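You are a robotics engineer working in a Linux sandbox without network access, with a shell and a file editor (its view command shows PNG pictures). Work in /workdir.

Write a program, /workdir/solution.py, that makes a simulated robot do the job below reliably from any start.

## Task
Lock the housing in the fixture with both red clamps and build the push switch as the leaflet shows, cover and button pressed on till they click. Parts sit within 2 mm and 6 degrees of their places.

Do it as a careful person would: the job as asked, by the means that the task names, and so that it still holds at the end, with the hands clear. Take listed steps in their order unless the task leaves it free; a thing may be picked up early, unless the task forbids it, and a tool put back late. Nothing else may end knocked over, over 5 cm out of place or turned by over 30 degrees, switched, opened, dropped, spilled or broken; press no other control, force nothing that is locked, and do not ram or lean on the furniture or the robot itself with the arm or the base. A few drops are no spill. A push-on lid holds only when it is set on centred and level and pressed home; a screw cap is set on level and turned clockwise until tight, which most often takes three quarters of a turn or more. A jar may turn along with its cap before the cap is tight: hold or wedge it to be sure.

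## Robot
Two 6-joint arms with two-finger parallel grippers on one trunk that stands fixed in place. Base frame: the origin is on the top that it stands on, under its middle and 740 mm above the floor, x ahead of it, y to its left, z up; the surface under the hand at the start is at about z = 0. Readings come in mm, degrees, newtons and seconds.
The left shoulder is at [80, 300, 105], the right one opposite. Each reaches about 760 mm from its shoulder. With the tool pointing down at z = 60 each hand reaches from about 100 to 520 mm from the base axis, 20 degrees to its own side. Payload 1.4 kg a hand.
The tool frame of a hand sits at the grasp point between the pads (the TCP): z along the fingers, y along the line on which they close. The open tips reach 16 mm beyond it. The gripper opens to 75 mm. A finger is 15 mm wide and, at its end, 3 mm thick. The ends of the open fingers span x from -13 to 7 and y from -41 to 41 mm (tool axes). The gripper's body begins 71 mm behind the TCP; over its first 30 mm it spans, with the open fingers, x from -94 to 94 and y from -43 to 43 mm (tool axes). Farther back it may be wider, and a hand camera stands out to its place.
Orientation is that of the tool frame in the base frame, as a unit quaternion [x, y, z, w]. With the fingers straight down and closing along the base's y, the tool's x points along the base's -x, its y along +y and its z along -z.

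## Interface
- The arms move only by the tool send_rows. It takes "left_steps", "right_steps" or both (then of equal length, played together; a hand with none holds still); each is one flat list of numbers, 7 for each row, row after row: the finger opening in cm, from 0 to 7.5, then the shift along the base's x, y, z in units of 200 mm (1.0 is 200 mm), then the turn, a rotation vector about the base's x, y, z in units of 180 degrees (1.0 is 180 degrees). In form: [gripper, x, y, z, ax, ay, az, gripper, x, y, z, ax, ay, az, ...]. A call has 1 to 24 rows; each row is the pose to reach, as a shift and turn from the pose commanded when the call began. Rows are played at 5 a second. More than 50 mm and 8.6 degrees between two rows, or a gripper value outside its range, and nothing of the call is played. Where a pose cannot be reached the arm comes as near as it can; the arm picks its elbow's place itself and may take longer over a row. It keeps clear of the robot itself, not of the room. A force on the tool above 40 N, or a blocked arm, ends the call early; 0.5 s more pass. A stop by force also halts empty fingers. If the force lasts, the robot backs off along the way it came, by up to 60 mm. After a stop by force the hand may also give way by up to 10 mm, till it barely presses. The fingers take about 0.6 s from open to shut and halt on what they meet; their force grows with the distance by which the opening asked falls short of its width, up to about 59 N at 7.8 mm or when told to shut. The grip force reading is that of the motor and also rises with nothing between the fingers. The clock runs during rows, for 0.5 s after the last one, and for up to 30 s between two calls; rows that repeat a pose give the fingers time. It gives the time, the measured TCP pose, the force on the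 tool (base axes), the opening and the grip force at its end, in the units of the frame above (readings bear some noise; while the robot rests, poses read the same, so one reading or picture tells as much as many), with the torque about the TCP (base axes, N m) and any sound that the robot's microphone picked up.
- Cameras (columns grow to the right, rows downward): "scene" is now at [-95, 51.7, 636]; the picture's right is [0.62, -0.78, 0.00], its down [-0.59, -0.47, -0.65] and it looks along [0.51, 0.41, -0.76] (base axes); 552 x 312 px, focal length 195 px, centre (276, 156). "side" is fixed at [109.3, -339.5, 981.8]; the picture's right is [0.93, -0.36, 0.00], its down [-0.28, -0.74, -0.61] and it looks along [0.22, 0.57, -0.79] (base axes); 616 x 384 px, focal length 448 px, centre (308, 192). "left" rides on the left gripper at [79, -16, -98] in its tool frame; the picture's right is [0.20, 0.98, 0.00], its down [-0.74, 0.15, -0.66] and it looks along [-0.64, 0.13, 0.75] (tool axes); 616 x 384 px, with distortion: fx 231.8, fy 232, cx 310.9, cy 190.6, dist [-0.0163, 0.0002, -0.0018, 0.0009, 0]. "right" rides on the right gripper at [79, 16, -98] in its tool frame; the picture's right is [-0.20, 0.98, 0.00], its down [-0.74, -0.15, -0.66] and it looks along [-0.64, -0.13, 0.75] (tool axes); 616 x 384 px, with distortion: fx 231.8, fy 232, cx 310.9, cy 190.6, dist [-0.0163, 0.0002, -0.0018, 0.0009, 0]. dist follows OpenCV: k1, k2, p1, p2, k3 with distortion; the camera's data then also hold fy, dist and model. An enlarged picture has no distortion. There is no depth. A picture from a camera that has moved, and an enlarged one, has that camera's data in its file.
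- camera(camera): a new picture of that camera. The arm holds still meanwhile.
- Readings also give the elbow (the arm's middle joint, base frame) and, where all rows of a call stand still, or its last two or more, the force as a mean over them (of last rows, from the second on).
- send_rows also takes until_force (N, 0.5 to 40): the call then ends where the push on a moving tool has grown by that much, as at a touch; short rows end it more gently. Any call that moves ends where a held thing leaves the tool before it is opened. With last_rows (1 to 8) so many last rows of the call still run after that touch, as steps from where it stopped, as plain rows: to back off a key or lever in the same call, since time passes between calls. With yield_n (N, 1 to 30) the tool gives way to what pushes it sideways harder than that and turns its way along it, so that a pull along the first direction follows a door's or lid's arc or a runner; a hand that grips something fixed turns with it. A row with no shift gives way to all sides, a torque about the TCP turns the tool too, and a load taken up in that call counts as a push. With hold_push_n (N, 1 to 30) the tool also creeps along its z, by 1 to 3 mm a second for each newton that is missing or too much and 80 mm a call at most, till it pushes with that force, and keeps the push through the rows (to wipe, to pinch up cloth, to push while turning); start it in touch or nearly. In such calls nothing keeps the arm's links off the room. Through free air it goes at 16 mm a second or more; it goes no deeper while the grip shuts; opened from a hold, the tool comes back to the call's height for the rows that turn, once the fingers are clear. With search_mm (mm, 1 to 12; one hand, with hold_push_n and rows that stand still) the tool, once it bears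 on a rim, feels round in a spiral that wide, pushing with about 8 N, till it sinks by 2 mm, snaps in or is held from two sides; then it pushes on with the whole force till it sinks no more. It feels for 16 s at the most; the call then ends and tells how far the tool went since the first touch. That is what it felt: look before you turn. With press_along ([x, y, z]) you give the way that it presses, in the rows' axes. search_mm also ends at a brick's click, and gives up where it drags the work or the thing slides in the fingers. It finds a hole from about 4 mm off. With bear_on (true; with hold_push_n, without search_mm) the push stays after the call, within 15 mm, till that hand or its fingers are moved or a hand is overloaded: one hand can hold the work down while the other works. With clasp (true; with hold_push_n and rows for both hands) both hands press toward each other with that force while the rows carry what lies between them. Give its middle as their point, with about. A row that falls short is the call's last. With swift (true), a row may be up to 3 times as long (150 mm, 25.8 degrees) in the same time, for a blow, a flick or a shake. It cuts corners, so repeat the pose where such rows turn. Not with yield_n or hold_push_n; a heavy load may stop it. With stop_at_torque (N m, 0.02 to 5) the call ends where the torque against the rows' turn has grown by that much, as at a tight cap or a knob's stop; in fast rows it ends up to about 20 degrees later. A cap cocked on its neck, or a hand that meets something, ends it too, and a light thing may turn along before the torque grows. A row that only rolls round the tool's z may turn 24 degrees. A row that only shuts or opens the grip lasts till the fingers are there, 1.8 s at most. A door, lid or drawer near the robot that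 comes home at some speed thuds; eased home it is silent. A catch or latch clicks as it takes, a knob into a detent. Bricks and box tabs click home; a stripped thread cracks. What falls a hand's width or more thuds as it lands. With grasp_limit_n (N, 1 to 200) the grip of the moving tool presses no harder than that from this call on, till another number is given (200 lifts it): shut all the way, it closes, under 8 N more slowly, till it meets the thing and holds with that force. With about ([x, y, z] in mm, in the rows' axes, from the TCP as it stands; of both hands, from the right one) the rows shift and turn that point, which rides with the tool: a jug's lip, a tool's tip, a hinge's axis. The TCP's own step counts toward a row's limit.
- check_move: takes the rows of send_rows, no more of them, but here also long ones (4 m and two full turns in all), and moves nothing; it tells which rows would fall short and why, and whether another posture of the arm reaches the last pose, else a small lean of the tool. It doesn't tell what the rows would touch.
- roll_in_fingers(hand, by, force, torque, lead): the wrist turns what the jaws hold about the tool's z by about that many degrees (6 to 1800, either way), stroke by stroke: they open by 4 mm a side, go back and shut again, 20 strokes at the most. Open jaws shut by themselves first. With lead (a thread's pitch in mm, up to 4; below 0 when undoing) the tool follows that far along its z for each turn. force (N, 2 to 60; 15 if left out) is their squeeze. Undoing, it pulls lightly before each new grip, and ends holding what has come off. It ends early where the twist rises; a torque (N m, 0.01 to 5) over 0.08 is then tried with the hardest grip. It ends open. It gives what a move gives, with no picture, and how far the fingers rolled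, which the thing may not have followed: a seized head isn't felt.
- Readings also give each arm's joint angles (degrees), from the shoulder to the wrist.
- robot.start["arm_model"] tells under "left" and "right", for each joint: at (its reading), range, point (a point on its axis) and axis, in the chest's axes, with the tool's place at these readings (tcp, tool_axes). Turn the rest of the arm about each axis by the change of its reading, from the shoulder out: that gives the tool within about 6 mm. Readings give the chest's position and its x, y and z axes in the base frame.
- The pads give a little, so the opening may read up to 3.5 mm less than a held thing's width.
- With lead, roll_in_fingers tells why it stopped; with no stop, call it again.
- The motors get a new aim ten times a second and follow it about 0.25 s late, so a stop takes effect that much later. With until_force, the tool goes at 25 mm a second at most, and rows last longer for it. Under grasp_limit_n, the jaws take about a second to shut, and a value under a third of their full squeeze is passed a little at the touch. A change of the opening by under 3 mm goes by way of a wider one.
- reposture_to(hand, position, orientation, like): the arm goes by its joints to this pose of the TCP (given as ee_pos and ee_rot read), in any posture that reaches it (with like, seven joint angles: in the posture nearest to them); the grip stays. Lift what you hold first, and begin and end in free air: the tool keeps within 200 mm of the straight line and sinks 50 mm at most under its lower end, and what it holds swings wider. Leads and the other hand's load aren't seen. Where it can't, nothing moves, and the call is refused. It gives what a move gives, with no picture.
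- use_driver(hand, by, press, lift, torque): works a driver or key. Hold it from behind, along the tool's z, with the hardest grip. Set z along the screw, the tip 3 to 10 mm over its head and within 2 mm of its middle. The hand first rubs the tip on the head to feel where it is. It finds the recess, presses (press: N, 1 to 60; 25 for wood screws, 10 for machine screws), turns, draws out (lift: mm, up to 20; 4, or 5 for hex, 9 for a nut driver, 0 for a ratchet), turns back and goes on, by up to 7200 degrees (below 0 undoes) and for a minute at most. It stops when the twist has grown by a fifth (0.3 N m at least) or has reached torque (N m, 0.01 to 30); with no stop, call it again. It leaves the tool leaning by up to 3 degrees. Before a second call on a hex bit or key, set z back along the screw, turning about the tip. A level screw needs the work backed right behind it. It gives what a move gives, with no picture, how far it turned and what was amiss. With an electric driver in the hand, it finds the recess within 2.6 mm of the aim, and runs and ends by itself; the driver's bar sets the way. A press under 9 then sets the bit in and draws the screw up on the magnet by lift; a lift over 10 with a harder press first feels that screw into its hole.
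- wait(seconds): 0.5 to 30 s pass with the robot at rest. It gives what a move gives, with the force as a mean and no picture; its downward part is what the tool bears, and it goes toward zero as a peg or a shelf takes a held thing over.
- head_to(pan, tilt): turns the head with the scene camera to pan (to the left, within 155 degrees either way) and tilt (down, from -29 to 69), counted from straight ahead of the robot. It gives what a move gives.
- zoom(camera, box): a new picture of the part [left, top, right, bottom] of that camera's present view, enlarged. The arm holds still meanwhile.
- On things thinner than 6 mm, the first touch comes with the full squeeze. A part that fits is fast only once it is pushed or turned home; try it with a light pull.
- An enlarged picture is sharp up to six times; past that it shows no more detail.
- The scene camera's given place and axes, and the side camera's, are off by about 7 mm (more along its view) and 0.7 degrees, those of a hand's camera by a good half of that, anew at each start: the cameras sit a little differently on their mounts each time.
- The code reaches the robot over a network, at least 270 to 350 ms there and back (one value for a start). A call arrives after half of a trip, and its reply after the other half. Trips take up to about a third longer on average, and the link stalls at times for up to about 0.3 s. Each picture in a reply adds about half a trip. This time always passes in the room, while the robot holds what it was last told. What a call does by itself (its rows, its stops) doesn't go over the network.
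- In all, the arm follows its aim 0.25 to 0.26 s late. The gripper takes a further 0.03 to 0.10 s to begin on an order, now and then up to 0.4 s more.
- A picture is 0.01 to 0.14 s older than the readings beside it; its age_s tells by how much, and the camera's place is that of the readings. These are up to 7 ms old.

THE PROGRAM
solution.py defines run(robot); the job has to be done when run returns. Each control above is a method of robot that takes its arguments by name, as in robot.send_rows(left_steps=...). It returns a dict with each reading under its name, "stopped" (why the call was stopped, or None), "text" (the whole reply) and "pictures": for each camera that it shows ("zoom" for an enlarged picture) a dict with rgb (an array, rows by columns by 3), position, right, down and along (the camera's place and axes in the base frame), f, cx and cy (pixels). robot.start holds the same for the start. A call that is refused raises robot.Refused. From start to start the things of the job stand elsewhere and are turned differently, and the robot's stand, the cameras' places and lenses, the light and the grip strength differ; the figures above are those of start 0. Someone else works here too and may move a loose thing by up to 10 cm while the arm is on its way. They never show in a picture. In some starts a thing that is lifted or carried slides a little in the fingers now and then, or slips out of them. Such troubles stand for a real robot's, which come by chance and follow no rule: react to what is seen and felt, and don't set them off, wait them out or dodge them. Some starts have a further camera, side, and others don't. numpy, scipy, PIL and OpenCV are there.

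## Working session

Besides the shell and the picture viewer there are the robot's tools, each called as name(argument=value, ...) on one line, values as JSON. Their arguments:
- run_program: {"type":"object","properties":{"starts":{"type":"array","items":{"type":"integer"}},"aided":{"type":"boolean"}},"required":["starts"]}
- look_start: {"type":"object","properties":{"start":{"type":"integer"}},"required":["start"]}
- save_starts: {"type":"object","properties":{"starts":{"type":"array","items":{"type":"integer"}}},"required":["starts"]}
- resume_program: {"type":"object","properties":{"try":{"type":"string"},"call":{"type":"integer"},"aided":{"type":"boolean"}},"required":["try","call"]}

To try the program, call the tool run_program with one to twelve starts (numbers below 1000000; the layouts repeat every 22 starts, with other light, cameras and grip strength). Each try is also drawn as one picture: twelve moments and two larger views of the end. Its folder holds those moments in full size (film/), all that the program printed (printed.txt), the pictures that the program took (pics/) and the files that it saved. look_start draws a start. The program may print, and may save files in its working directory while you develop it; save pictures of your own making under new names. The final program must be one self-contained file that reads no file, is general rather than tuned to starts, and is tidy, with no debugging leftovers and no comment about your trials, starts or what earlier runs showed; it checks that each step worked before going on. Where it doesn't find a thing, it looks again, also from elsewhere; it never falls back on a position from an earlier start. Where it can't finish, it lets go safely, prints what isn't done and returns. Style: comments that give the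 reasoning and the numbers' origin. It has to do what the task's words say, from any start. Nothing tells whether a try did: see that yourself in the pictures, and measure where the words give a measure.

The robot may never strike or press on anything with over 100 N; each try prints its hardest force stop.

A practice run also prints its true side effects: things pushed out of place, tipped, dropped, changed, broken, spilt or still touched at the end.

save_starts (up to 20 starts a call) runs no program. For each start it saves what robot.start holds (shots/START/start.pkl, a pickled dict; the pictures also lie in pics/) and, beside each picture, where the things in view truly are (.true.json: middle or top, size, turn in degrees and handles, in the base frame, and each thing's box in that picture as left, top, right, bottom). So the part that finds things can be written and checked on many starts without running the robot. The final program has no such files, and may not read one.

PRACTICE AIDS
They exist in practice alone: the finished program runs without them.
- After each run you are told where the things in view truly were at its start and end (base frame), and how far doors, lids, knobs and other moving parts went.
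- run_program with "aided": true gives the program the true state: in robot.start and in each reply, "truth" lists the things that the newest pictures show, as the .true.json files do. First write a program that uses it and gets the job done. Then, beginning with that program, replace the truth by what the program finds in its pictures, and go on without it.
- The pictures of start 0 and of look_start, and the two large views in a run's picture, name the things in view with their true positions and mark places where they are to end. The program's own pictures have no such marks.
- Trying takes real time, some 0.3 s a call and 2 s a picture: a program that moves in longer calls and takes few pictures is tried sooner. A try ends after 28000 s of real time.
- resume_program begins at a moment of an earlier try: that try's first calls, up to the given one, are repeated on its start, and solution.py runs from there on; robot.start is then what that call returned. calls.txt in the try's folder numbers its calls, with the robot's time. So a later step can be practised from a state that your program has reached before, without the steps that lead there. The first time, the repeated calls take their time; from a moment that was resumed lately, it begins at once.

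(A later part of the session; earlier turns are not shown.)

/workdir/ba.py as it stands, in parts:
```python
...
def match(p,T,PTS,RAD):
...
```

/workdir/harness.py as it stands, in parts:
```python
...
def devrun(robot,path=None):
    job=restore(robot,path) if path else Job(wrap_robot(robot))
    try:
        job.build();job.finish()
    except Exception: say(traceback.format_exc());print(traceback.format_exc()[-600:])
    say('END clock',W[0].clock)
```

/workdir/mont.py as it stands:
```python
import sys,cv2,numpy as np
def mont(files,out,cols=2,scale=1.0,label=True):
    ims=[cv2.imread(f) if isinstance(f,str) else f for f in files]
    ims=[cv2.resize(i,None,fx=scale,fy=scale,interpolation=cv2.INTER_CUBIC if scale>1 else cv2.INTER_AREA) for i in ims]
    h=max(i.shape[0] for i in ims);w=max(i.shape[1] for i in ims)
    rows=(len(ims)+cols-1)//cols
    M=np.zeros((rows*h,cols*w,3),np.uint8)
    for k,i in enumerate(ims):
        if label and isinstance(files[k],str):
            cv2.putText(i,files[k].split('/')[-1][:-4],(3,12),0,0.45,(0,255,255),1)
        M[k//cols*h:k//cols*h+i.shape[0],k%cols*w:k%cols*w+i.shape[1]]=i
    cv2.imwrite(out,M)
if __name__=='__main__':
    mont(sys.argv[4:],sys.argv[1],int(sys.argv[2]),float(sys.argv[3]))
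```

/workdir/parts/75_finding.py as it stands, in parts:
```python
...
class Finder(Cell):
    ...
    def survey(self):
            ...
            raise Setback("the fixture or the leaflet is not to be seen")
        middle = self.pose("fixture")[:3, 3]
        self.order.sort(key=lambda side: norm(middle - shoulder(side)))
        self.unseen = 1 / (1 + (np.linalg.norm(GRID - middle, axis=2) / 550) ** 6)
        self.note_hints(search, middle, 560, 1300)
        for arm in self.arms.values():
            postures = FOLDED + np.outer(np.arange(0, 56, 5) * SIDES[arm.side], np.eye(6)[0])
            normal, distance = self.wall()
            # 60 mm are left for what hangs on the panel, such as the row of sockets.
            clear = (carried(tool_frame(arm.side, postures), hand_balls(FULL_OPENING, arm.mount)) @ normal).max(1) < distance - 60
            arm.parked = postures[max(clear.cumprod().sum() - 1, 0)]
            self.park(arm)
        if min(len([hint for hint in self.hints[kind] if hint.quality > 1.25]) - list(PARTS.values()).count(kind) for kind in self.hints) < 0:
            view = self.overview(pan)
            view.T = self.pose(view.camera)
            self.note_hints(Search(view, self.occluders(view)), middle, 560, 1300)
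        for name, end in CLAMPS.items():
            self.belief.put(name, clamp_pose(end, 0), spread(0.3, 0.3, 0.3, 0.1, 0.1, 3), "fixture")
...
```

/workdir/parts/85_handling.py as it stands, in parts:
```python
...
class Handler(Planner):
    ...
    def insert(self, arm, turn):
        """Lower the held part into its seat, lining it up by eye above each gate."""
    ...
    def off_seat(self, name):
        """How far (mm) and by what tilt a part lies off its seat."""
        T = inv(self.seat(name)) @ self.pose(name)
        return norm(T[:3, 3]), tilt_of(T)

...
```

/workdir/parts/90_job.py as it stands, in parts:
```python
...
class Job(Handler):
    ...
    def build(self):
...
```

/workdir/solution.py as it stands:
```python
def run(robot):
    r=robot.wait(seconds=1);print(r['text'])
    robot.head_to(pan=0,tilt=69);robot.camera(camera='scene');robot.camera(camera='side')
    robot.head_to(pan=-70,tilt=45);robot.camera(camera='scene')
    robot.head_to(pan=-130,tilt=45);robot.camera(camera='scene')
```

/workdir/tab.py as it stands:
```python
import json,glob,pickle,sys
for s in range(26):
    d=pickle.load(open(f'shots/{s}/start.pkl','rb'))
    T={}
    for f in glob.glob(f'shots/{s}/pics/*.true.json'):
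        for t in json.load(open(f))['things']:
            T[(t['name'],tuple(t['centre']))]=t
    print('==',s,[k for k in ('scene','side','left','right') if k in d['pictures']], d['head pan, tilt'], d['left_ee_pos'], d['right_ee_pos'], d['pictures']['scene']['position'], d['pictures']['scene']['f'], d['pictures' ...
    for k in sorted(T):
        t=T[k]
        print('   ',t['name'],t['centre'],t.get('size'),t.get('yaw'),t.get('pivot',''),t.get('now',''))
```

```bash
cd /workdir; cat parts/80_planning.py parts/85_handling.py
```

```text
# ======================================================================================
# Choosing grasps.  Costs are in rough units of risk: under 3 is easy, over 10 is a last resort.
# ======================================================================================

# A seat lies in the frame of its base.  On the way down the part's foot passes the gates, where it
# first has to be in line with something.  The depth is how far down the fingers may take hold; at an
# opening of span both fingertips fit on its top, to press it.
Seat = namedtuple("Seat", "base x y z gates depth span snaps", defaults=[False])
SEATS = {
    "housing": Seat("fixture", 0, 0, NEST_FLOOR, (NEST_TOP,), 8.5, 34),
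    "contact unit": Seat("housing", 0, -7, 7, (HOUSING_TOP,), 9, 15),
    "orange terminal": Seat("housing", -34, -7, 7, (HOUSING_TOP,), 9, 0),
    "green terminal": Seat("housing", 34, -7, 7, (HOUSING_TOP,), 9, 0),
    "first cord grip": Seat("housing", -34, 17, 7, (HOUSING_TOP,), 8, 0),
    "second cord grip": Seat("housing", 34, 17, 7, (HOUSING_TOP,), 8, 0),
    "lamp": Seat("housing", 0, 17, 7, (HOUSING_TOP,), 12, 0),
    "cover": Seat("housing", 0, 0, 17, (28, HOUSING_TOP), 13, 40, snaps=True),
    "button": Seat("housing", 0, -7, 38, (46,), 10, 0, snaps=True),
}
PAD = np.array([0, 0, TIP - 4])         # the middle of the part of the pads that grips
PITCHES = range(-50, 41, 10)            # beyond these the camera or the gripper's rail meets the bench
STAGING = 8.0                           # the cost of setting a part down and taking it anew

# The tool's pose in the part, the part's width between the pads, and how awkward the hold is.
Grasp = namedtuple("Grasp", "T width cost")
# A pose on the bench, and the cost that is left from there.
Stage = namedtuple("Stage", "place rest cost")


def pinch(point, yaw, pitch):
    """The tool with its pads at a point, closing along y turned by the yaw, leaning about that line."""
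    R = rot_z(yaw) @ rot_y(pitch) @ DOWN
    return pose(R, point - R @ PAD)


def backed_off(T, distance, vertical):
    """Tool poses drawn back, either straight up or along the fingers."""
    return shift(z=distance) @ T if vertical else T @ shift(z=-distance)


def extent(kind, rest):
    """Lowest and highest corner of the block by which a part is gripped, when it lies in this rest."""
    x, y, z = kind.size
    corners = apply(rest, lattice((-x / 2, x / 2), (-y / 2, y / 2), (0, z)))
    return corners.min(0), corners.max(0)


def grasps(name, T):
    """Ways to take a part that lies as T does between the pads.  One that is not upright is taken
    by its middle, so that it can be set down on another face."""
    kind, found = kind_of(name), []
    rest = max(kind.rests(), key=lambda rest: rest[2, :3] @ T[2, :3])
    low, high = extent(kind, rest)
    depth = SEATS[name].depth if tilt_of(rest) < 1 else high[2] / 2 + 7
    for yaw in range(0, 360, 45 if kind.period == 0 and abs(rest[2, 2]) > 0.9 else 90):
        width = (high - low)[0 if yaw % 180 == 90 else 1]
        for pitch in PITCHES if width < FULL_OPENING - 12 else ():
            below_pad = 4 * np.cos(np.radians(pitch)) + 6 * abs(np.sin(np.radians(pitch)))
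            point = np.r_[(low + high)[:2] / 2, max(high[2] - depth, 2.5) + below_pad]
            found.append(Grasp(inv(rest) @ pinch(point, yaw, pitch), width, (pitch / 25) ** 2))
    return found


class Planner(Finder):
    def __init__(self, robot):
        super().__init__(robot)
        self.failures = []          # (side, tool pose) of attempts that came to nothing
        self.stages = {}

    def seat(self, name, turn=0.0, z=None):
        seat = SEATS[name]
        return self.pose(seat.base) @ upright(seat.x, seat.y, turn, seat.z if z is None else z)

    def awkwardness(self, arm, poses, openings, solids, needed, vertical):
        """A cost for each tool pose and the last 40 mm to it; infinite where it cannot be done or
        leaves less than the needed room (mm)."""
        poses, openings = np.reshape(poses, (-1, 4, 4)), np.round(openings) + np.zeros(len(poses))
        joints = np.stack([arm.solve(backed_off(poses, distance, vertical)) for distance in (0, 15, 40)], 1)
        room = arm.room(joints).min(1)
        costs = np.where(room > 1, 3 / (1 + np.abs(room)), np.inf)
        for opening in np.unique(openings):
            index = np.flatnonzero(np.isfinite(costs) & (openings == opening))
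            if len(index):
                # The floor is let down by what the hand's balls allow for errors, as the bench has been measured.
                clear = self.clearance(arm, joints[index].reshape(-1, 6), opening, solids, floor=-3).reshape(-1, 3).min(1)
                costs[index] += 0.5 * np.maximum(12 - arm.guard(joints[index, 0], opening), 0)
                costs[index] += np.where(clear > needed, 2 / (1 + np.abs(clear - needed)), np.inf)
        for side, T in self.failures:
            apart = np.linalg.norm((poses - T)[:, :3, 3], axis=1) / 40, np.linalg.norm((poses - T)[:, :3, :3], axis=(1, 2)) / 0.5
            costs += 4 * (side == arm.side) * np.exp(-np.square(apart).sum(0))
        return costs + 1.5 * (arm.side != self.order[0])

    def pick_costs(self, arm, name, options):
        """Cost and finger opening for each grasp.  The fingers stray by up to 4 mm as they come down,
        so they open wide where there is room."""
        solids, poses = self.obstacles(arm, name), [self.pose(name) @ grasp.T for grasp in options]
        best = np.full(len(options), np.inf), np.zeros(len(options))
        for gap, extra in ((19, 0), (12, 2), (7, 6)):
            openings = np.array([min(grasp.width + gap, FULL_OPENING) for grasp in options])
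            costs = self.awkwardness(arm, poses, openings, solids, 2.5 if gap > 7 else 0.5, self.belief.parent[name] is not None)
            costs += [grasp.cost + extra for grasp in options]
            best = np.minimum(costs, best[0]), np.where(costs < best[0], openings, best[1])
        return best

    def fitting_costs(self, arm, name, options):
        """Cost and best turn in its seat for each grasp.  The camera has to look down into the seat,
        which it does up to a lean of about 35 degrees."""
        turns, solids = np.arange(0, 360, kind_of(name).period or 45), self.obstacles(arm, name)
        leans, costs = 180 - np.array([tilt_of(grasp.T) for grasp in options]), np.full((len(options), len(turns)), np.inf)
        usable = np.flatnonzero(leans < 35)
        if len(usable):
            poses = [self.seat(name, turn, SEATS[name].z + 3) @ options[k].T for k in usable for turn in turns]
            openings = np.repeat([options[k].width + 4 for k in usable], len(turns))
            costs[usable] = self.awkwardness(arm, poses, openings, solids, 0.5, True).reshape(len(usable), -1)
        return costs.min(1) + (leans / 25) ** 2, turns[costs.argmin(1)]

    def spots(self, name):
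        """Up to ten places of bare bench, well apart, with room round them and in easy reach."""
        cells = GRID[ndimage.binary_erosion(self.bench, iterations=2)]
        room = np.min([solid.distance(cells + (0, 0, 5)) for solid in self.solids((*SIDES, name))], 0) - kind_of(name).radius
        reach = np.linalg.norm((cells - shoulder(self.order[0]))[:, :2], axis=1)
        merit, spots = np.where(room > 20, np.minimum(room, 90) - 0.3 * np.maximum(np.abs(reach - 380) - 100, 0), -np.inf), []
        while len(spots) < 10 and np.isfinite(merit).any():
            spots.append(cells[merit.argmax()])
            merit[np.linalg.norm(cells - spots[-1], axis=1) < 100] = -np.inf
        return spots

    def list_stages(self, name):
        """Where a part could be set down.  Upright, the cost left is that of the best grasp from which
        it can be fitted; on its side it needs one more turn in the air, upside down two."""
        if name not in self.stages:
            places = np.reshape([upright(*spot[:2], yaw) for spot in self.spots(name) for yaw in range(0, 360, 30)], (-1, 4, 4))
            options, left = grasps(name, np.eye(4)), np.full(len(places), 1.5 * STAGING)
            for arm in self.arms.values():
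                fitting = self.fitting_costs(arm, name, options)[0]
                for k in np.argsort(fitting)[:min(10, np.isfinite(fitting).sum())]:
                    picking = self.awkwardness(arm, places @ options[k].T, min(options[k].width + 19, FULL_OPENING),
                                               self.obstacles(arm, name), 2.5, False)
                    left = np.minimum(left, picking + options[k].cost + fitting[k])
            self.stages[name] = [Stage(places, rest, left if tilt_of(rest) < 1 else STAGING * (1 + tilt_of(rest) / 90))
                                 for rest in kind_of(name).rests()]
        return self.stages[name]

    def staging(self, arm, name, grasp):
        """The best way to set down a part in this hold, as (cost, its pose at the touch, its pose at rest).
        It may touch down on an edge, leaning by under half the angle at which it would topple."""
        kind, best, solids = kind_of(name), (np.inf, None, None), self.obstacles(arm, name)
        for places, rest, left in self.list_stages(name):
            tool, (low, high) = rest @ grasp.T, extent(kind, rest)
            pitch = np.degrees(np.arctan2(tool[2, 0], -tool[2, 2]))
            topple = np.degrees(np.arctan2(np.abs(tool[1::-1, 1]) @ (high - low)[:2], high[2]))
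            lean = pitch - np.clip(pitch, -42, 30)
            if abs(tool[2, 1]) > 0.15 or abs(lean) > topple / 2 + 10:
                continue
            lean = np.clip(lean, -topple / 2, topple / 2)
            touch = from_twist(np.r_[0, 0, 0, -lean * tool[:3, 1]]) @ rest
            touch = shift(z=-apply(touch, kind.corners)[:, 2].min()) @ touch
            costs = STAGING + left + abs(lean) / 8 + np.linalg.norm((places - self.pose(name))[:, :3, 3], axis=1) / 400
            trial = np.flatnonzero((costs < best[0]) & (arm.room(arm.solve(places @ touch @ grasp.T)) > 1))
            trial = trial[np.argsort(costs[trial])[:30]]
            costs = costs[trial] + self.awkwardness(arm, places[trial] @ touch @ grasp.T, min(grasp.width + 14, FULL_OPENING), solids, 2.5, False)
            if len(trial) and costs.min() < best[0]:
                best = costs.min(), places[trial[costs.argmin()]] @ touch, places[trial[costs.argmin()]] @ rest
        return best

    def choose_grasp(self, name):
        """The arm, grasp and opening that bring a part to its seat most easily, at once or by stages."""
        options, choices = grasps(name, self.pose(name)), []
        for arm in self.arms.values():
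            picking, openings = self.pick_costs(arm, name, options)
            usable = np.flatnonzero(np.isfinite(picking))
            fitting = self.fitting_costs(arm, name, [options[k] for k in usable])[0]
            choices += [(picking[k], cost, arm, options[k], openings[k]) for k, cost in zip(usable, fitting)]
        choices.sort(key=lambda choice: choice[0])
        best = min([(picking + fitting, *choice) for picking, fitting, *choice in choices], key=lambda choice: choice[0], default=(np.inf,))
        for picking, _, arm, grasp, opening in choices[:40]:
            if picking + STAGING + 1 < best[0]:
                best = min(best, (picking + self.staging(arm, name, grasp)[0], arm, grasp, opening), key=lambda choice: choice[0])
        say("choice", name, round(best[0], 1), np.isfinite(best[0]) and (best[1].side, fmt(best[2].T), best[3]))
        return best[1:] if np.isfinite(best[0]) else None

# ======================================================================================
# Picking up, setting down, fitting and pressing
# ======================================================================================

GRIP_FORCE = 35


class Handler(Planner):
    def __init__(self, robot):
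        super().__init__(robot)
        self.attempt = None         # the side and tool pose of what is being tried
        self.fitted, self.snapped = set(), set()

    def confirm(self, arm, name):
        if not self.look(arm, name)[0]:
            if name in PARTS:
                self.lose(name)
            raise Setback(f"the {name} is not where it was")

    def close_on(self, arm, name, grasp, opening):
        """Come down over a thing, lining up by eye, and grip it.  Gives the way back, as a function of the tool's pose."""
        def target():
            return self.pose(name) @ grasp.T

        def above(T):
            return backed_off(T, rise if vertical else rise / -T[2, 2], vertical)

        vertical, gap = self.belief.parent[name] is not None, (opening - grasp.width) / 2
        top = apply(self.pose(name), kind_of(name).corners)[:, 2].max()
        rise = top + 10 - apply(target(), [(-6, 0, TIP), (6, 0, TIP)])[:, 2].min()
        self.call_on(arm)
        self.attempt, arm.grip = (arm.side, target()), opening
        self.travel(arm, arm.solve(above(target())))
        for _ in range(1 if gap > 7 else 3):
            self.confirm(arm, name)
            if not arm.settle(above(target()), within=gap / 4, height=4):
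                break
        arm.move(target())
        for _ in range(2):
            self.confirm(arm, name)
            if not arm.settle(target(), within=1.3):
                break
        arm.set_fingers(0, grasp_limit_n=GRIP_FORCE)
        if not -5 < arm.opening - grasp.width < 2.5:
            arm.set_fingers(opening)
            arm.move(above(arm.T))
            raise Setback(f"the fingers did not close on the {name}")
        return above

    def pick(self, arm, name, grasp, opening):
        above = self.close_on(arm, name, grasp, opening)
        # The pads have centred the part and turned it square to themselves.
        T, pad = self.belief.relative(arm.tool, name)[0], apply(grasp.T, PAD)
        square = Rotation.align_vectors([[0, 1, 0]], [T[:3, :3] @ grasp.T[:3, 1]])[0].as_matrix() @ T[:3, :3]
        self.belief.put(name, pose(square, apply(T, pad) * (1, 0, 1) - square @ pad), np.zeros((6, 6)), arm.tool)
        arm.held, arm.width = name, grasp.width
        self.may_slide(arm, 0.8, 0.4, 0.7, 2)
        arm.move(shift(z=4) @ arm.T, shift(z=4) @ above(arm.T))
        self.check_hold(arm)

    def may_slide(self, arm, along, across, twist, swing):
        """Allow for the held part to shift along the pads and across them, to twist, and to swing between them."""
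        A = adjoint(inv(self.belief.value[arm.held]) @ shift(*PAD))
        self.belief.loosen(arm.held, A @ spread(along, across, along, twist, swing, twist) @ A.T)

    def landmarks(self):
        """The large things from which the seats are reckoned."""
        return ["fixture"] + [name for name in ("housing", "cover") if name in self.fitted]

    def check_hold(self, arm, at_seat=False):
        """Measure how the part sits in the fingers now, since it may have slid, and where its seat is."""
        name = arm.held
        self.may_slide(arm, 0.5, 0.1, 0.2, 1.5)
        view = self.picture(arm, name, *[SEATS[name].base] * at_seat)
        if at_seat and not any([self.measure(view, landmark) for landmark in self.landmarks()]):
            raise Setback("the fixture cannot be made out")
        if not self.measure(view, name):
            self.may_slide(arm, 3, 0.3, 1, 10)
            if not self.measure(view, name):
                raise Setback(f"the {name} cannot be made out in the fingers")

    def let_go(self, arm, wider, base, T, doubt):
        """Open by so many mm; the part is then taken to lie at T in its base."""
        arm.relax()
        arm.set_fingers(arm.width + wider)
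        self.belief.put(arm.held, T, doubt, base)
        arm.held = None

    def set_down(self, arm, touch, rest):
        name = arm.held
        tool = touch @ inv(self.belief.value[name])
        self.attempt = arm.side, tool
        self.travel(arm, arm.solve(backed_off(tool, 30, False)))
        arm.move(shift(z=4) @ tool)
        arm.move(shift(z=-5) @ tool, touching=True)        # the arm knows the bench's height to about 3 mm
        self.let_go(arm, 14, None, rest, level_spread(rest, 4, 0.3, 0.1, 6))
        arm.move(backed_off(arm.T, 38, False))
        self.confirm(arm, name)

    def push(self, arm, name, force):
        """Press straight down, ever harder, until something snaps or the force (N) is reached."""
        start, heard = arm.T, len(arm.sounds)
        for push in np.arange(6, force + 1, 6):
            arm.follow([arm.solve(shift(z=-push / STIFFNESS) @ start)], touching=True)
            say("push", push, fmt(self.belief.relative("fixture", arm.tool)[0]), self.robot.last[arm.side + "_wrist_force"], arm.sounds[heard:])
            if arm.sounds[heard:] or arm.T[2, 3] < start[2, 3] - 14:
                break

    def insert(self, arm, turn):
        """Lower the held part into its seat, lining it up by eye above each gate."""
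        name, seat, heard = arm.held, SEATS[arm.held], len(arm.sounds)

        def tool_at(z):
            return self.seat(name, turn, z) @ inv(self.belief.value[name])

        def height():
            return self.belief.relative(seat.base, name)[0][2, 3]

        self.attempt = arm.side, tool_at(seat.z + 3)
        self.travel(arm, arm.solve(tool_at(seat.gates[0] + 22)))
        self.check_hold(arm, at_seat=True)
        # The shoulder is level with the work, so alone it moves the part straight down, and the joints
        # that would stir it sideways can stay stuck.  This is its turn for 1 mm.
        dip = np.eye(6)[1] * np.degrees(1 / norm(apply(inv(shift(*shoulder(arm.side))), self.seat(name)[:3, 3])[:2]))
        for gate in seat.gates:
            for attempt in range(4):
                for look in range(4):
                    above = tool_frame(arm.side, arm.solve(tool_at(gate - 1)) - 5.5 * dip) @ self.belief.value[arm.tool]
                    if not arm.settle(above, within=0.6, point=self.belief.value[name][:3, 3]) and look:
                        break
                    self.check_hold(arm, at_seat=True)
                say("entry", fmt(inv(self.seat(name, turn, gate)) @ self.pose(name)))
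                path = [arm.joints + t * (height() - gate + 3) * dip for t in (0.5, 1)]
                if gate == seat.gates[-1]:
                    # Aiming 12 mm too deep presses it home with about 6 N.
                    path += [arm.solve(tool_at(z)) for z in np.arange(gate - 6, seat.z - 12, -4)]
                arm.follow(path, touching=True)
                say("down", fmt(inv(self.seat(name, turn, 0)) @ self.pose(name)), self.robot.last[arm.side + "_wrist_force"], arm.sounds[heard:])
                self.check_hold(arm, at_seat=True)
                say("seen", fmt(inv(self.seat(name, turn, 0)) @ self.pose(name)))
                if height() < gate - 1.5:
                    break
                arm.move(shift(z=8) @ arm.T, touching=True)
            else:
                raise Setback(f"the {name} does not go in")
        if seat.snaps and not arm.sounds[heard:]:
            self.push(arm, name, 18)        # beyond that the part slides in the fingers
        if any("snap" in sound or "click" in sound for sound in arm.sounds[heard:]):
            self.snapped.add(name)
        self.let_go(arm, 5, seat.base, upright(seat.x, seat.y, turn, seat.z), spread(0.3, 0.3, 2, 0.7, 0.7, 0.7))
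        arm.move(shift(z=28) @ arm.T)
        self.check_seat(arm, name)

    def off_seat(self, name):
        """How far (mm) and by what tilt a part lies off its seat."""
        T = inv(self.seat(name)) @ self.pose(name)
        return norm(T[:3, 3]), tilt_of(T)

    def check_seat(self, arm, name):
        """Measure a part that should be in its seat, from a second place if it is not made out at once."""
        for again in (False, True):
            view = self.picture(arm, name, SEATS[name].base)
            for landmark in self.landmarks():
                self.measure(view, landmark)
            if self.measure(view, name):
                break
            self.belief.loosen(name, spread(2, 2, 5, 6, 6, 4))
            arm = None if again else self.go_and_see(self.pose(name)[:3, 3], 170, afresh=True)
            if arm is None:
                self.lose(name)
                raise Setback(f"the {name} is not in its place")
        distance, tilt = self.off_seat(name)
        say("seat", name, fmt(inv(self.seat(name)) @ self.pose(name)))
        if distance < 1.5 and tilt < 4 and (name in self.snapped or not SEATS[name].snaps):
            self.fitted.add(name)

    def press(self, name):
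        """Press a part home with the fingertips."""
        kind, span, choices = kind_of(name), SEATS[name].span, []
        point = np.array([0, 0, kind.size[2] + 4 if name != "housing" else HOUSING_TOP + 4])
        options = [pinch(point, yaw, pitch) for yaw in range(90, 450, 180 if span > 20 else 90) for pitch in (0, -10, 10, -20, 20)]
        for arm in self.arms.values():
            costs = self.awkwardness(arm, self.pose(name) @ options, span, self.obstacles(arm, name), 0.5, True)
            choices += [(cost + (180 - tilt_of(T)) / 10, arm, T) for cost, T in zip(costs, options)]
        cost, arm, T = min(choices, key=lambda choice: choice[0])
        if not np.isfinite(cost):
            raise Setback(f"the {name} cannot be pressed")
        self.call_on(arm)
        self.attempt, arm.grip, heard = (arm.side, self.pose(name) @ T), span, len(arm.sounds)
        self.travel(arm, arm.solve(shift(z=20) @ self.pose(name) @ T))
        for rise in (20, 5):
            self.look(arm, SEATS[name].base, name)
            arm.settle(shift(z=rise - 2) @ self.pose(name) @ T, within=1.0)
        arm.move(self.pose(name) @ T, touching=True)
        self.push(arm, name, 30 if SEATS[name].snaps else 12)
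        if any("snap" in sound or "click" in sound for sound in arm.sounds[heard:]):
            self.snapped.add(name)
        arm.relax()
        arm.set_fingers(span)
        arm.move(shift(z=25) @ arm.T)
        arm.set_fingers(45)         # out of the camera's way
        self.belief.loosen(name, spread(0.5, 0.5, 3, 3, 3, 1))
        self.check_seat(arm, name)

    # ---- The clamps ---------------------------------------------------------------------

    def clamp_angle(self, name):
        return -CLAMPS[name] * yaw_of(self.belief.value[name])

    def measure_clamp(self, arm, name, expected):
        """Find a clamp's angle: near the expected one, or else wherever it fits best."""
        def assume(angle):
            self.belief.put(name, clamp_pose(CLAMPS[name], angle), spread(0.3, 0.3, 0.3, 0.1, 0.1, 4), "fixture")

        def merit(angle):
            assume(angle)
            return self.fit(view, name).merit

        assume(expected)
        view = self.picture(arm, name, "housing")
        for landmark in self.landmarks():
            self.measure(view, landmark)
        if not self.measure(view, name):
            assume(max(range(0, 91, 10), key=merit))
            self.measure(view, name)

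    def turn_clamp(self, name):
        """Take a clamp by its wing and turn it toward shut, as far as one hold allows.  It clicks at 90
        degrees; the hand goes 4 further, since the wrist trails under load."""
        def clamp_at(angle):
            return self.pose("fixture") @ clamp_pose(CLAMPS[name], angle)

        angles, choices = np.linspace(self.clamp_angle(name), 94, 13), []
        options = [Grasp(pinch((0, 0, 90.5), yaw, pitch), 7.8, (pitch / 20) ** 2) for yaw in (90, 270) for pitch in range(-30, 31, 10)]
        for arm in self.arms.values():
            costs = self.awkwardness(arm, [clamp_at(angle) @ grasp.T for grasp in options for angle in angles], 24,
                                     self.obstacles(arm, name), 2.5, True).reshape(len(options), -1)
            for grasp, along, count in zip(options, costs, np.isfinite(costs).cumprod(1).sum(1)):
                if count > 2:
                    choices.append((along[:count].max() + grasp.cost + (count < len(angles)) * (STAGING + 5 - count / 3), arm, grasp, count))
        if not choices:
            raise Setback(f"the {name} is out of reach")
        _, arm, grasp, count = min(choices, key=lambda choice: choice[0])
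        above = self.close_on(arm, name, grasp, 24)
        hold, heard = inv(clamp_at(self.clamp_angle(name))) @ arm.T, len(arm.sounds)
        arm.move(*[clamp_at(angle) @ hold for angle in angles[1:count]], touching=True)
        say("turned", fmt(inv(self.pose("fixture")) @ arm.T @ inv(hold)), self.robot.last[arm.side + "_wrist_force"], arm.sounds[heard:])
        arm.relax()
        arm.set_fingers(24)
        arm.move(above(arm.T))
        self.belief.loosen("housing", spread(0.2, 0.2, 0.3, 0.2, 0.2, 0.2))
        self.measure_clamp(arm, name, min(90, angles[count - 1]))
        say("clamp", name, self.clamp_angle(name))
        if self.clamp_angle(name) > (80 if arm.sounds[heard:] else 87):
            self.fitted.add(name)
```

```bash
cd /workdir; cat parts/90_job.py; cat lib.py; cat tr.sh; cat solution.py; cat t4.py
```

```text
# ======================================================================================
# The job
# ======================================================================================

STEPS = ["housing", *CLAMPS, *list(PARTS)[1:]]      # the leaflet's order


class Job(Handler):
    def __init__(self, robot):
        super().__init__(robot)
        self.presses = dict.fromkeys(PARTS, 0)

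    def deliver(self, arm):
        """Fit the held part, or set it down if a new grasp serves better."""
        name = arm.held
        grasp = Grasp(inv(self.belief.value[name]), arm.width, 0)
        (fitting,), (turn,) = self.fitting_costs(arm, name, [grasp])
        staging, touch, rest = self.staging(arm, name, grasp) if fitting > STAGING else (np.inf, None, None)
        say("deliver", name, fitting, staging)
        if not np.isfinite(min(fitting, staging)):
            raise Setback(f"there is nowhere to put the {name}")
        if fitting < staging:
            self.presses[name] = 0
            self.insert(arm, turn)
        else:
            self.set_down(arm, touch, rest)

    def advance(self, name):
        """Do whatever brings a step nearer to its end, judging by where things are now."""
        self.attempt = None
        holders = [arm for arm in self.arms.values() if arm.held]
        if name in CLAMPS:
            self.turn_clamp(name)
        elif holders:
            self.deliver(holders[0])
        elif name not in self.known:
            self.find(name)
        elif self.belief.parent[name] and self.off_seat(name) < (10, 0) and self.presses[name] < 2:
            self.presses[name] += 1
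            self.press(name)
        else:
            choice = self.choose_grasp(name)
            if not choice:
                raise Setback(f"the {name} cannot be gripped")
            self.pick(choice[0], name, *choice[1:])

    def recover(self):
        """After a setback: note what failed, find out what the hands hold, and get them into free air."""
        if self.attempt:
            self.failures.append(self.attempt)
        for arm in self.arms.values():
            if arm.held:
                arm.set_fingers(0)
                if arm.opening < max(arm.width - 8, 2):
                    self.lose(arm.held)
                    arm.held = None
            elif arm.grip == 0 and arm.opening > 2:
                arm.set_fingers(arm.opening + 12)
            if self.clearance(arm, arm.joints[None], arm.opening, self.obstacles(arm), floor=TALLEST_PART)[0] < TRAVEL_ROOM:
                ways = [backed_off(arm.T, 35, vertical) for vertical in (True, False)]
                arm.move(max(ways, key=lambda T: min(arm.room(arm.solve(T)), 0)), touching=True)

    def insist(self, action, done, tries):
        """Repeat an action until it is done, recovering from setbacks."""
        troubled = False
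        for _ in range(tries):
            if done():
                break
            try:
                if troubled:
                    troubled = False
                    self.recover()
                action()
            except (Setback, self.robot.Refused) as trouble:
                print(f"setback: {trouble}")
                say("SETBACK", trouble)
                troubled = True
        return done()

    def build(self):
        if not self.insist(self.survey, lambda: "left clamp" in self.known, 3):
            return
        # The surest hints come first, so that a part that is found cannot be taken for another.
        for name in sorted(PARTS, key=lambda name: -max([hint.quality for hint in self.hints[PARTS[name]]] + [0])):
            self.insist(lambda: self.find(name), lambda: name in self.known, 2)
        for name in STEPS:
            self.stages.clear()
            if not self.insist(lambda: self.advance(name), lambda: name in self.fitted, 24):
                return

    def finish(self):
        for arm in self.arms.values():
            self.insist(lambda: self.park(arm), arm.is_parked, 3)
        missing = [name for name in STEPS if name not in self.fitted]
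        print("not done: " + ", ".join(missing) if missing else "the switch is built and clamped")


def run(robot):
    job = Job(robot)
    job.build()
    job.finish()
import sys,json,glob,pickle,time;sys.path.insert(0,'/workdir/src')
for f in sorted(glob.glob('/workdir/parts/*.py')): exec(compile(open(f).read(),f,'exec'))
from dev import readlog
np.set_printoptions(precision=2,suppress=True,linewidth=170)
LAY={int(k):v for k,v in json.load(open('/workdir/layouts.json')).items()}
def truepose(s,name):
    if name=='fixture':
        a,b=[np.array(next(t for t in LAY[s] if t['name'].startswith(n))['pivot']) for n in('left sw','right sw')]
        return [upright(*((a+b)/2)[:2],np.degrees(np.arctan2(*(b-a)[1::-1])))]
    return [upright(*t['centre'][:2],t['yaw']) for t in LAY[s] if name in t['name'] and 'yaw' in t]
def scenepics(s):
    L=readlog(glob.glob(f'/workdir/runs/01[12]_start{s}')[0])
    return [r['pictures']['scene'] for n,k,r in L if n=='camera'][0],[r['pictures']['zoom'] for n,k,r in L if n=='zoom'],L
def mosaic(s):
    full,Z,L=scenepics(s);Z=Z[:9];T=[]
    for k,p in enumerate(Z):
        ref=full['rgb'][k//3*104:k//3*104+104,k%3*184:k%3*184+184].astype(float);sm=cv2.resize(p['rgb'],(184,104),interpolation=cv2.INTER_AREA).astype(float)
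        T.append(np.clip(p['rgb']*np.median((ref+1)/(sm+1),(0,1)),0,255).astype('uint8'))
    return View({**Z[0],'rgb':np.vstack([np.hstack(T[j*3:j*3+3]) for j in range(3)])})
def draw(view,shape,T,others=(),k=2,col=(0,255,255),im=None):
    if im is None: im=cv2.resize(view.rgb[:,:,::-1],None,fx=k,fy=k,interpolation=cv2.INTER_CUBIC)
    seen=seen_samples(view,shape,T,others)
    if seen.sum()==0: return im
    uv,n,J,sp=view.edges_of(shape,T,seen);o,sure=view.nearest_edges(uv,n,.8)
    for (u,v),s in zip((uv+.5)*k-.5,sure): cv2.circle(im,(int(round(u*8)),int(round(v*8))),6,col if s>.4 else (255,0,255),-1,cv2.LINE_AA,3)
    return im
def drawsolid(view,solid,im,k=2,col=(0,255,0)):
    uv=(view.project(solid.corners)+.5)*k-.5
    cv2.polylines(im,[cv2.convexHull(np.round(uv).astype(np.int32))],True,col,1,cv2.LINE_AA)
def crop(im,view,P,k,w,h):
    u,v=(view.project(np.array(P,float))*k).astype(int);im=cv2.copyMakeBorder(im,h,h,w,w,cv2.BORDER_CONSTANT);u=np.clip(u,0,im.shape[1]-2*w);v=np.clip(v,0,im.shape[0]-2*h);return im[v+h-h//2:v+h+h-h//2,u+w-w//2:u+w+w-w//2]
#!/bin/bash
# tr.sh RUN [from] [to] [grep -v pattern]
sed 's/np.float64//g;s/np.float32//g;s/array//g;s/  */ /g' /workdir/runs/$1*/trace.txt | awk -v a=${2:-0} -v b=${3:-9999} '{n=$0; sub(/^\[ */,"",n); n=n+0; if($0 !~ /^\[/ || (n>=a && n<=b)) print}' | grep -Ev "${4:-ZZZZ}" | cut -c1-${W:-190}
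def run(robot):
    r=robot.wait(seconds=1);print(r['text'])
    robot.head_to(pan=0,tilt=69);robot.camera(camera='scene');robot.camera(camera='side')
    robot.head_to(pan=-70,tilt=45);robot.camera(camera='scene')
    robot.head_to(pan=-130,tilt=45);robot.camera(camera='scene')
from harness import *
import harness
from kin import joints as kj
lib.say=lambda *a: print('   ',*a) if a[0]=='plates' else None
for s in map(int,sys.argv[1:]):
    t=time.time();st=pickle.load(open(f'shots/{s}/start.pkl','rb'));J=Job(type('R',(),dict(start=st)))
    r=[r for n,k,r in scenepics(s)[2] if n=='send_rows'][-1]
    for side in SIDES: J.belief.read[side]=kj(side,r[side+'_joint angles'])
    J.park=lambda *a:None
    def ov(pan):
        v=mosaic(s);v.camera='scene camera';J.belief.read['head']=v.given;J.belief.put(v.camera,np.eye(4),spread(6,6,9,.5,.5,.5),'head');return v
    J.overview=ov;J.hints={k:[Hint(2,0)]*2 for k in J.hints};J.note_hints=lambda *a:None;J.survey()
    line=f'{s}: '+' '.join(fmt(inv(truepose(s,n)[0])@J.pose(n)) for n in('fixture','leaflet'))
    line+=str([a.parked[0] for a in J.arms.values()])
    for k,H in ():
        Ts=truepose(s,{'cord grip':'cord'}.get(k,KEY.get(k,k)));line+=f' {k[:4]}'+str([int(min([norm(h[:2]-T[:2,3]) for T in Ts]+[999])) for h in H])
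    print(line,J.bench.sum(),f'{time.time()-t:.0f}s',flush=True)
```

```bash
cd /workdir; cat > build.py <<'EOF'
# build.py final|dev [cp path]  -> solution.py
import sys,glob,re,ast
def final():
    src=open('/workdir/head.txt').read()
    for f in sorted(glob.glob('/workdir/parts/*.py')):
        t=open(f).read().strip('\n')
        t='\n'.join(l for l in t.split('\n') if not re.match(r'\s*say\(',l))
        src+=('' if src.endswith('"""\n') else '\n\n')+t+'\n'
    ast.parse(src);return src
if sys.argv[1]=='final': s=final()
else: s="import sys;sys.path.insert(0,'/workdir')\nfrom harness import *\ndef run(robot): devrun(robot%s)\n"%(','+repr(glob.glob(sys.argv[2])[0]) if len(sys.argv)>2 else '')
open(sys.argv[3] if len(sys.argv)>3 else '/workdir/solution.py','w').write(s)
EOF
cat > head.txt <<'EOF'
"""Clamp the housing in the fixture and build the push switch on it."""
EOF
python3 build.py dev; cat solution.py; python3 tab.py | head -60; ls shots/2/pics; rm -f v/a.png; python3 mont.py v/a.png 2 1 shots/2/pics/*scene.png shots/16/pics/*scene.png
```

```text
import sys;sys.path.insert(0,'/workdir')
from harness import *
def run(robot): devrun(robot)
== 0 ['scene', 'side', 'left', 'right'] [38.5, 49.2] [397.7, 294.5, 122.2] [306.4, -295.6, 128.2] [-95.   51.7 636. ] 195.2 231.8
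    button cap [203.0, 67.0, 8.0] [24.0, 24.0, 15.0] 105.0  
    contact unit [488.0, 197.0, 20.0] [26.0, 29.0, 39.0] -150.0  
    cord grip [215.0, 177.0, 12.0] [22.0, 9.0, 24.0] -44.0  
    cord grip [415.0, 125.0, 12.0] [22.0, 9.0, 24.0] 173.0  
    green load terminal [214.0, -23.0, 13.0] [22.0, 29.0, 25.0] -57.0  
    leaflet [538.0, -27.0, 133.0] [420.0, 193.0, 265.0] -136.0  
    left swing clamp [442.0, 270.0, 83.0] None None [444.0, 267.0, 71.0] 0.0
    long switch housing [477.0, 576.0, 11.0] [132.0, 56.0, 22.0] 173.0  
    orange mains terminal [598.0, 337.0, 13.0] [22.0, 29.0, 25.0] 164.0  
    pilot lamp [683.0, 332.0, 16.0] [12.0, 12.0, 32.0] 21.0  
    right swing clamp [324.0, 152.0, 83.0] None None [327.0, 150.0, 71.0] 0.0
    switch cover [207.0, 296.0, 10.0] [104.0, 56.0, 19.0] -114.0  
== 1 ['scene', 'side', 'left', 'right'] [10.1, 52.2] [398.3, 294.4, 123.0] [310.8, -294.8, 183.1] [-81.3  14.  631.7] 190.8 231.8
    button cap [361.0, 24.0, 8.0] [24.0, 24.0, 15.0] 51.0  
    contact unit [590.0, 338.0, 20.0] [26.0, 29.0, 39.0] -142.0  
    cord grip [88.0, 141.0, 12.0] [22.0, 9.0, 24.0] 165.0  
    cord grip [126.0, 33.0, 12.0] [22.0, 9.0, 24.0] 142.0  
    green load terminal [138.0, 244.0, 13.0] [22.0, 29.0, 25.0] 112.0  
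    leaflet [491.0, -89.0, 133.0] [420.0, 193.0, 265.0] -130.0  
    left swing clamp [371.0, 199.0, 83.0] None None [373.0, 197.0, 71.0] 0.0
    long switch housing [637.0, 475.0, 11.0] [132.0, 56.0, 22.0] -94.0  
    orange mains terminal [592.0, 257.0, 13.0] [22.0, 29.0, 25.0] 140.0  
    pilot lamp [491.0, 246.0, 16.0] [12.0, 12.0, 32.0] 105.0  
    right swing clamp [253.0, 82.0, 83.0] None None [256.0, 79.0, 71.0] 0.0
    switch cover [185.0, -47.0, 10.0] [104.0, 56.0, 19.0] 39.0  
== 2 ['scene', 'side', 'left', 'right'] [4.1, 56.5] [398.3, 294.2, 123.5] [308.5, -295.4, 129.2] [-85.2   5.3 625.9] 254.9 231.8
    button cap [145.0, -41.0, 8.0] [24.0, 24.0, 15.0] 166.0  
    contact unit [200.0, 350.0, 20.0] [26.0, 29.0, 39.0] -30.0  
    cord grip [141.0, 106.0, 12.0] [22.0, 9.0, 24.0] 14.0  
    cord grip [160.0, 62.0, 12.0] [22.0, 9.0, 24.0] -110.0  
    green load terminal [293.0, 239.0, 13.0] [22.0, 29.0, 25.0] 84.0  
    leaflet [581.0, -19.0, 133.0] [420.0, 193.0, 265.0] -141.0  
    left swing clamp [406.0, 234.0, 83.0] None None [409.0, 232.0, 71.0] 0.0
    long switch housing [644.0, 481.0, 11.0] [132.0, 56.0, 22.0] -33.0  
    orange mains terminal [440.0, 376.0, 13.0] [22.0, 29.0, 25.0] -13.0  
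    right swing clamp [289.0, 117.0, 83.0] None None [291.0, 115.0, 71.0] 0.0
    switch cover [319.0, -12.0, 10.0] [104.0, 56.0, 19.0] 61.0  
== 3 ['scene', 'side', 'left', 'right'] [30.8, 60.5] [185.6, 627.6, 118.4] [308.8, -295.4, 129.8] [-99.8  35.9 620.9] 221.5 231.8
    button cap [81.0, -125.0, 8.0] [24.0, 24.0, 15.0] -103.0  
    contact unit [709.0, 512.0, 20.0] [26.0, 29.0, 39.0] -78.0  
    cord grip [264.0, -31.0, 12.0] [22.0, 9.0, 24.0] -114.0  
    cord grip [370.0, 44.0, 12.0] [22.0, 9.0, 24.0] 140.0  
    green load terminal [291.0, 254.0, 13.0] [22.0, 29.0, 25.0] -45.0  
    leaflet [562.0, -23.0, 133.0] [420.0, 193.0, 265.0] -136.0  
    long switch housing [577.0, 428.0, 11.0] [132.0, 56.0, 22.0] 150.0  
    orange mains terminal [468.0, 590.0, 13.0] [22.0, 29.0, 25.0] 151.0  
    pilot lamp [470.0, 404.0, 16.0] [12.0, 12.0, 32.0] -81.0  
    right swing clamp [324.0, 152.0, 83.0] None None [327.0, 150.0, 71.0] 0.0
    switch cover [154.0, 56.0, 10.0] [104.0, 56.0, 19.0] 165.0  
== 4 ['scene', 'side', 'left', 'right'] [19.7, 67.9] [396.9, 294.6, 116.5] [398.0, -294.7, 122.3] [-103.5   20.3  612.4] 192.5 231.8
    button cap [359.0, 108.0, 8.0] [24.0, 24.0, 15.0] 68.0  
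    contact unit [139.0, 241.0, 20.0] [26.0, 29.0, 39.0] 44.0  
    cord grip [174.0, 89.0, 12.0] [22.0, 9.0, 24.0] -45.0  
    cord grip [290.0, -134.0, 12.0] [22.0, 9.0, 24.0] -104.0  
    green load terminal [390.0, 179.0, 13.0] [22.0, 29.0, 25.0] 148.0  
    leaflet [546.0, -3.0, 133.0] [420.0, 193.0, 265.0] -93.0  
    left swing clamp [271.0, 253.0, 83.0] None None [275.0, 253.0, 71.0] 0.0
    long switch housing [367.0, 518.0, 11.0] [132.0, 56.0, 22.0] -26.0  
    orange mains terminal [200.0, 550.0, 13.0] [22.0, 29.0, 25.0] -154.0  
000_left.json
000_left.png
000_left.true.json
000_right.json
000_right.png
000_right.true.json
000_scene.json
000_scene.png
000_scene.true.json
000_side.json
000_side.png
000_side.true.jsonTraceback (most recent call last):
  File "/workdir/tab.py", line 11, in <module>
    print('   ',t['name'],t['centre'],t.get('size'),t.get('yaw'),t.get('pivot',''),t.get('now',''))
    ~~~~~^^^^^^^^^^^^^^^^^^^^^^^^^^^^^^^^^^^^^^^^^^^^^^^^^^^^^^^^^^^^^^^^^^^^^^^^^^^^^^^^^^^^^^^^^^
BrokenPipeError: [Errno 32] Broken pipe
```

View /workdir/v/a.png

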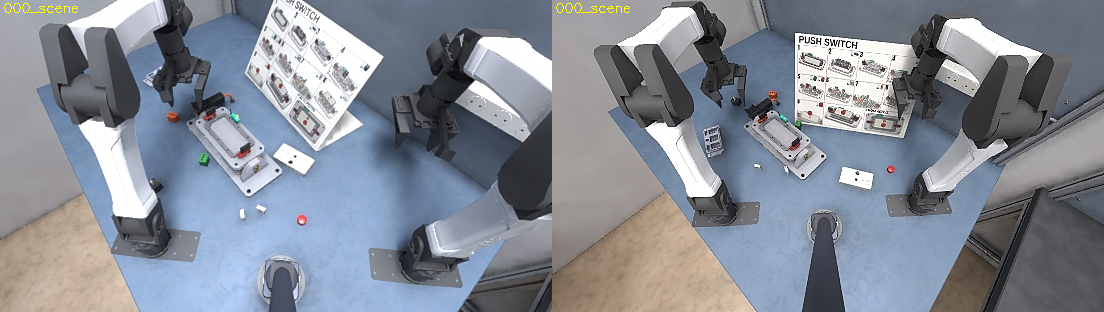

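```bash
cd /workdir; grep -h TEXT runs/0[23]*/trace.txt | sed 's/^\[ *[0-9]*\] *//' | sed 's/[0-9.]\+/N/g' | sort | uniq -c | sort -rn | cut -c1-330 | head -30
python3 - <<'EOF'
import re
p='/workdir/parts/75_finding.py';s=open(p).read()
s=s.replace("# 60 mm are left for what hangs on the panel, such as the row of sockets.","# 90 mm are left for what hangs on the panel, such as the row of sockets.").replace("< distance - 60","< distance - 90")
open(p,'w').write(s)
p='/workdir/parts/90_job.py';s=open(p).read()
s=s.replace("self.off_seat(name) < (10, 0) and","self.off_seat(name)[0] < 10 and")
open(p,'w').write(s)
EOF
```

```text
      2 TEXT send_rows None the right forearm leant on something, up to N N
      2 TEXT send_rows None left hand out of reach, approached as far as the arm can: row N (row N: the arm would meet the robot's body; short by N mm and N degrees)
      2 TEXT send_rows None heard: click
      1 TEXT send_rows stopped in row N (left hand): the force on the tool passed its limit at N N (the readings are from after the stop); the commanded pose is now the measured one stops so far: N, the hardest at N N | stopped in row N (left hand): the force on the tool passed its limit at N N (the readings are from after the s
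      1 TEXT send_rows None heard: snap
```

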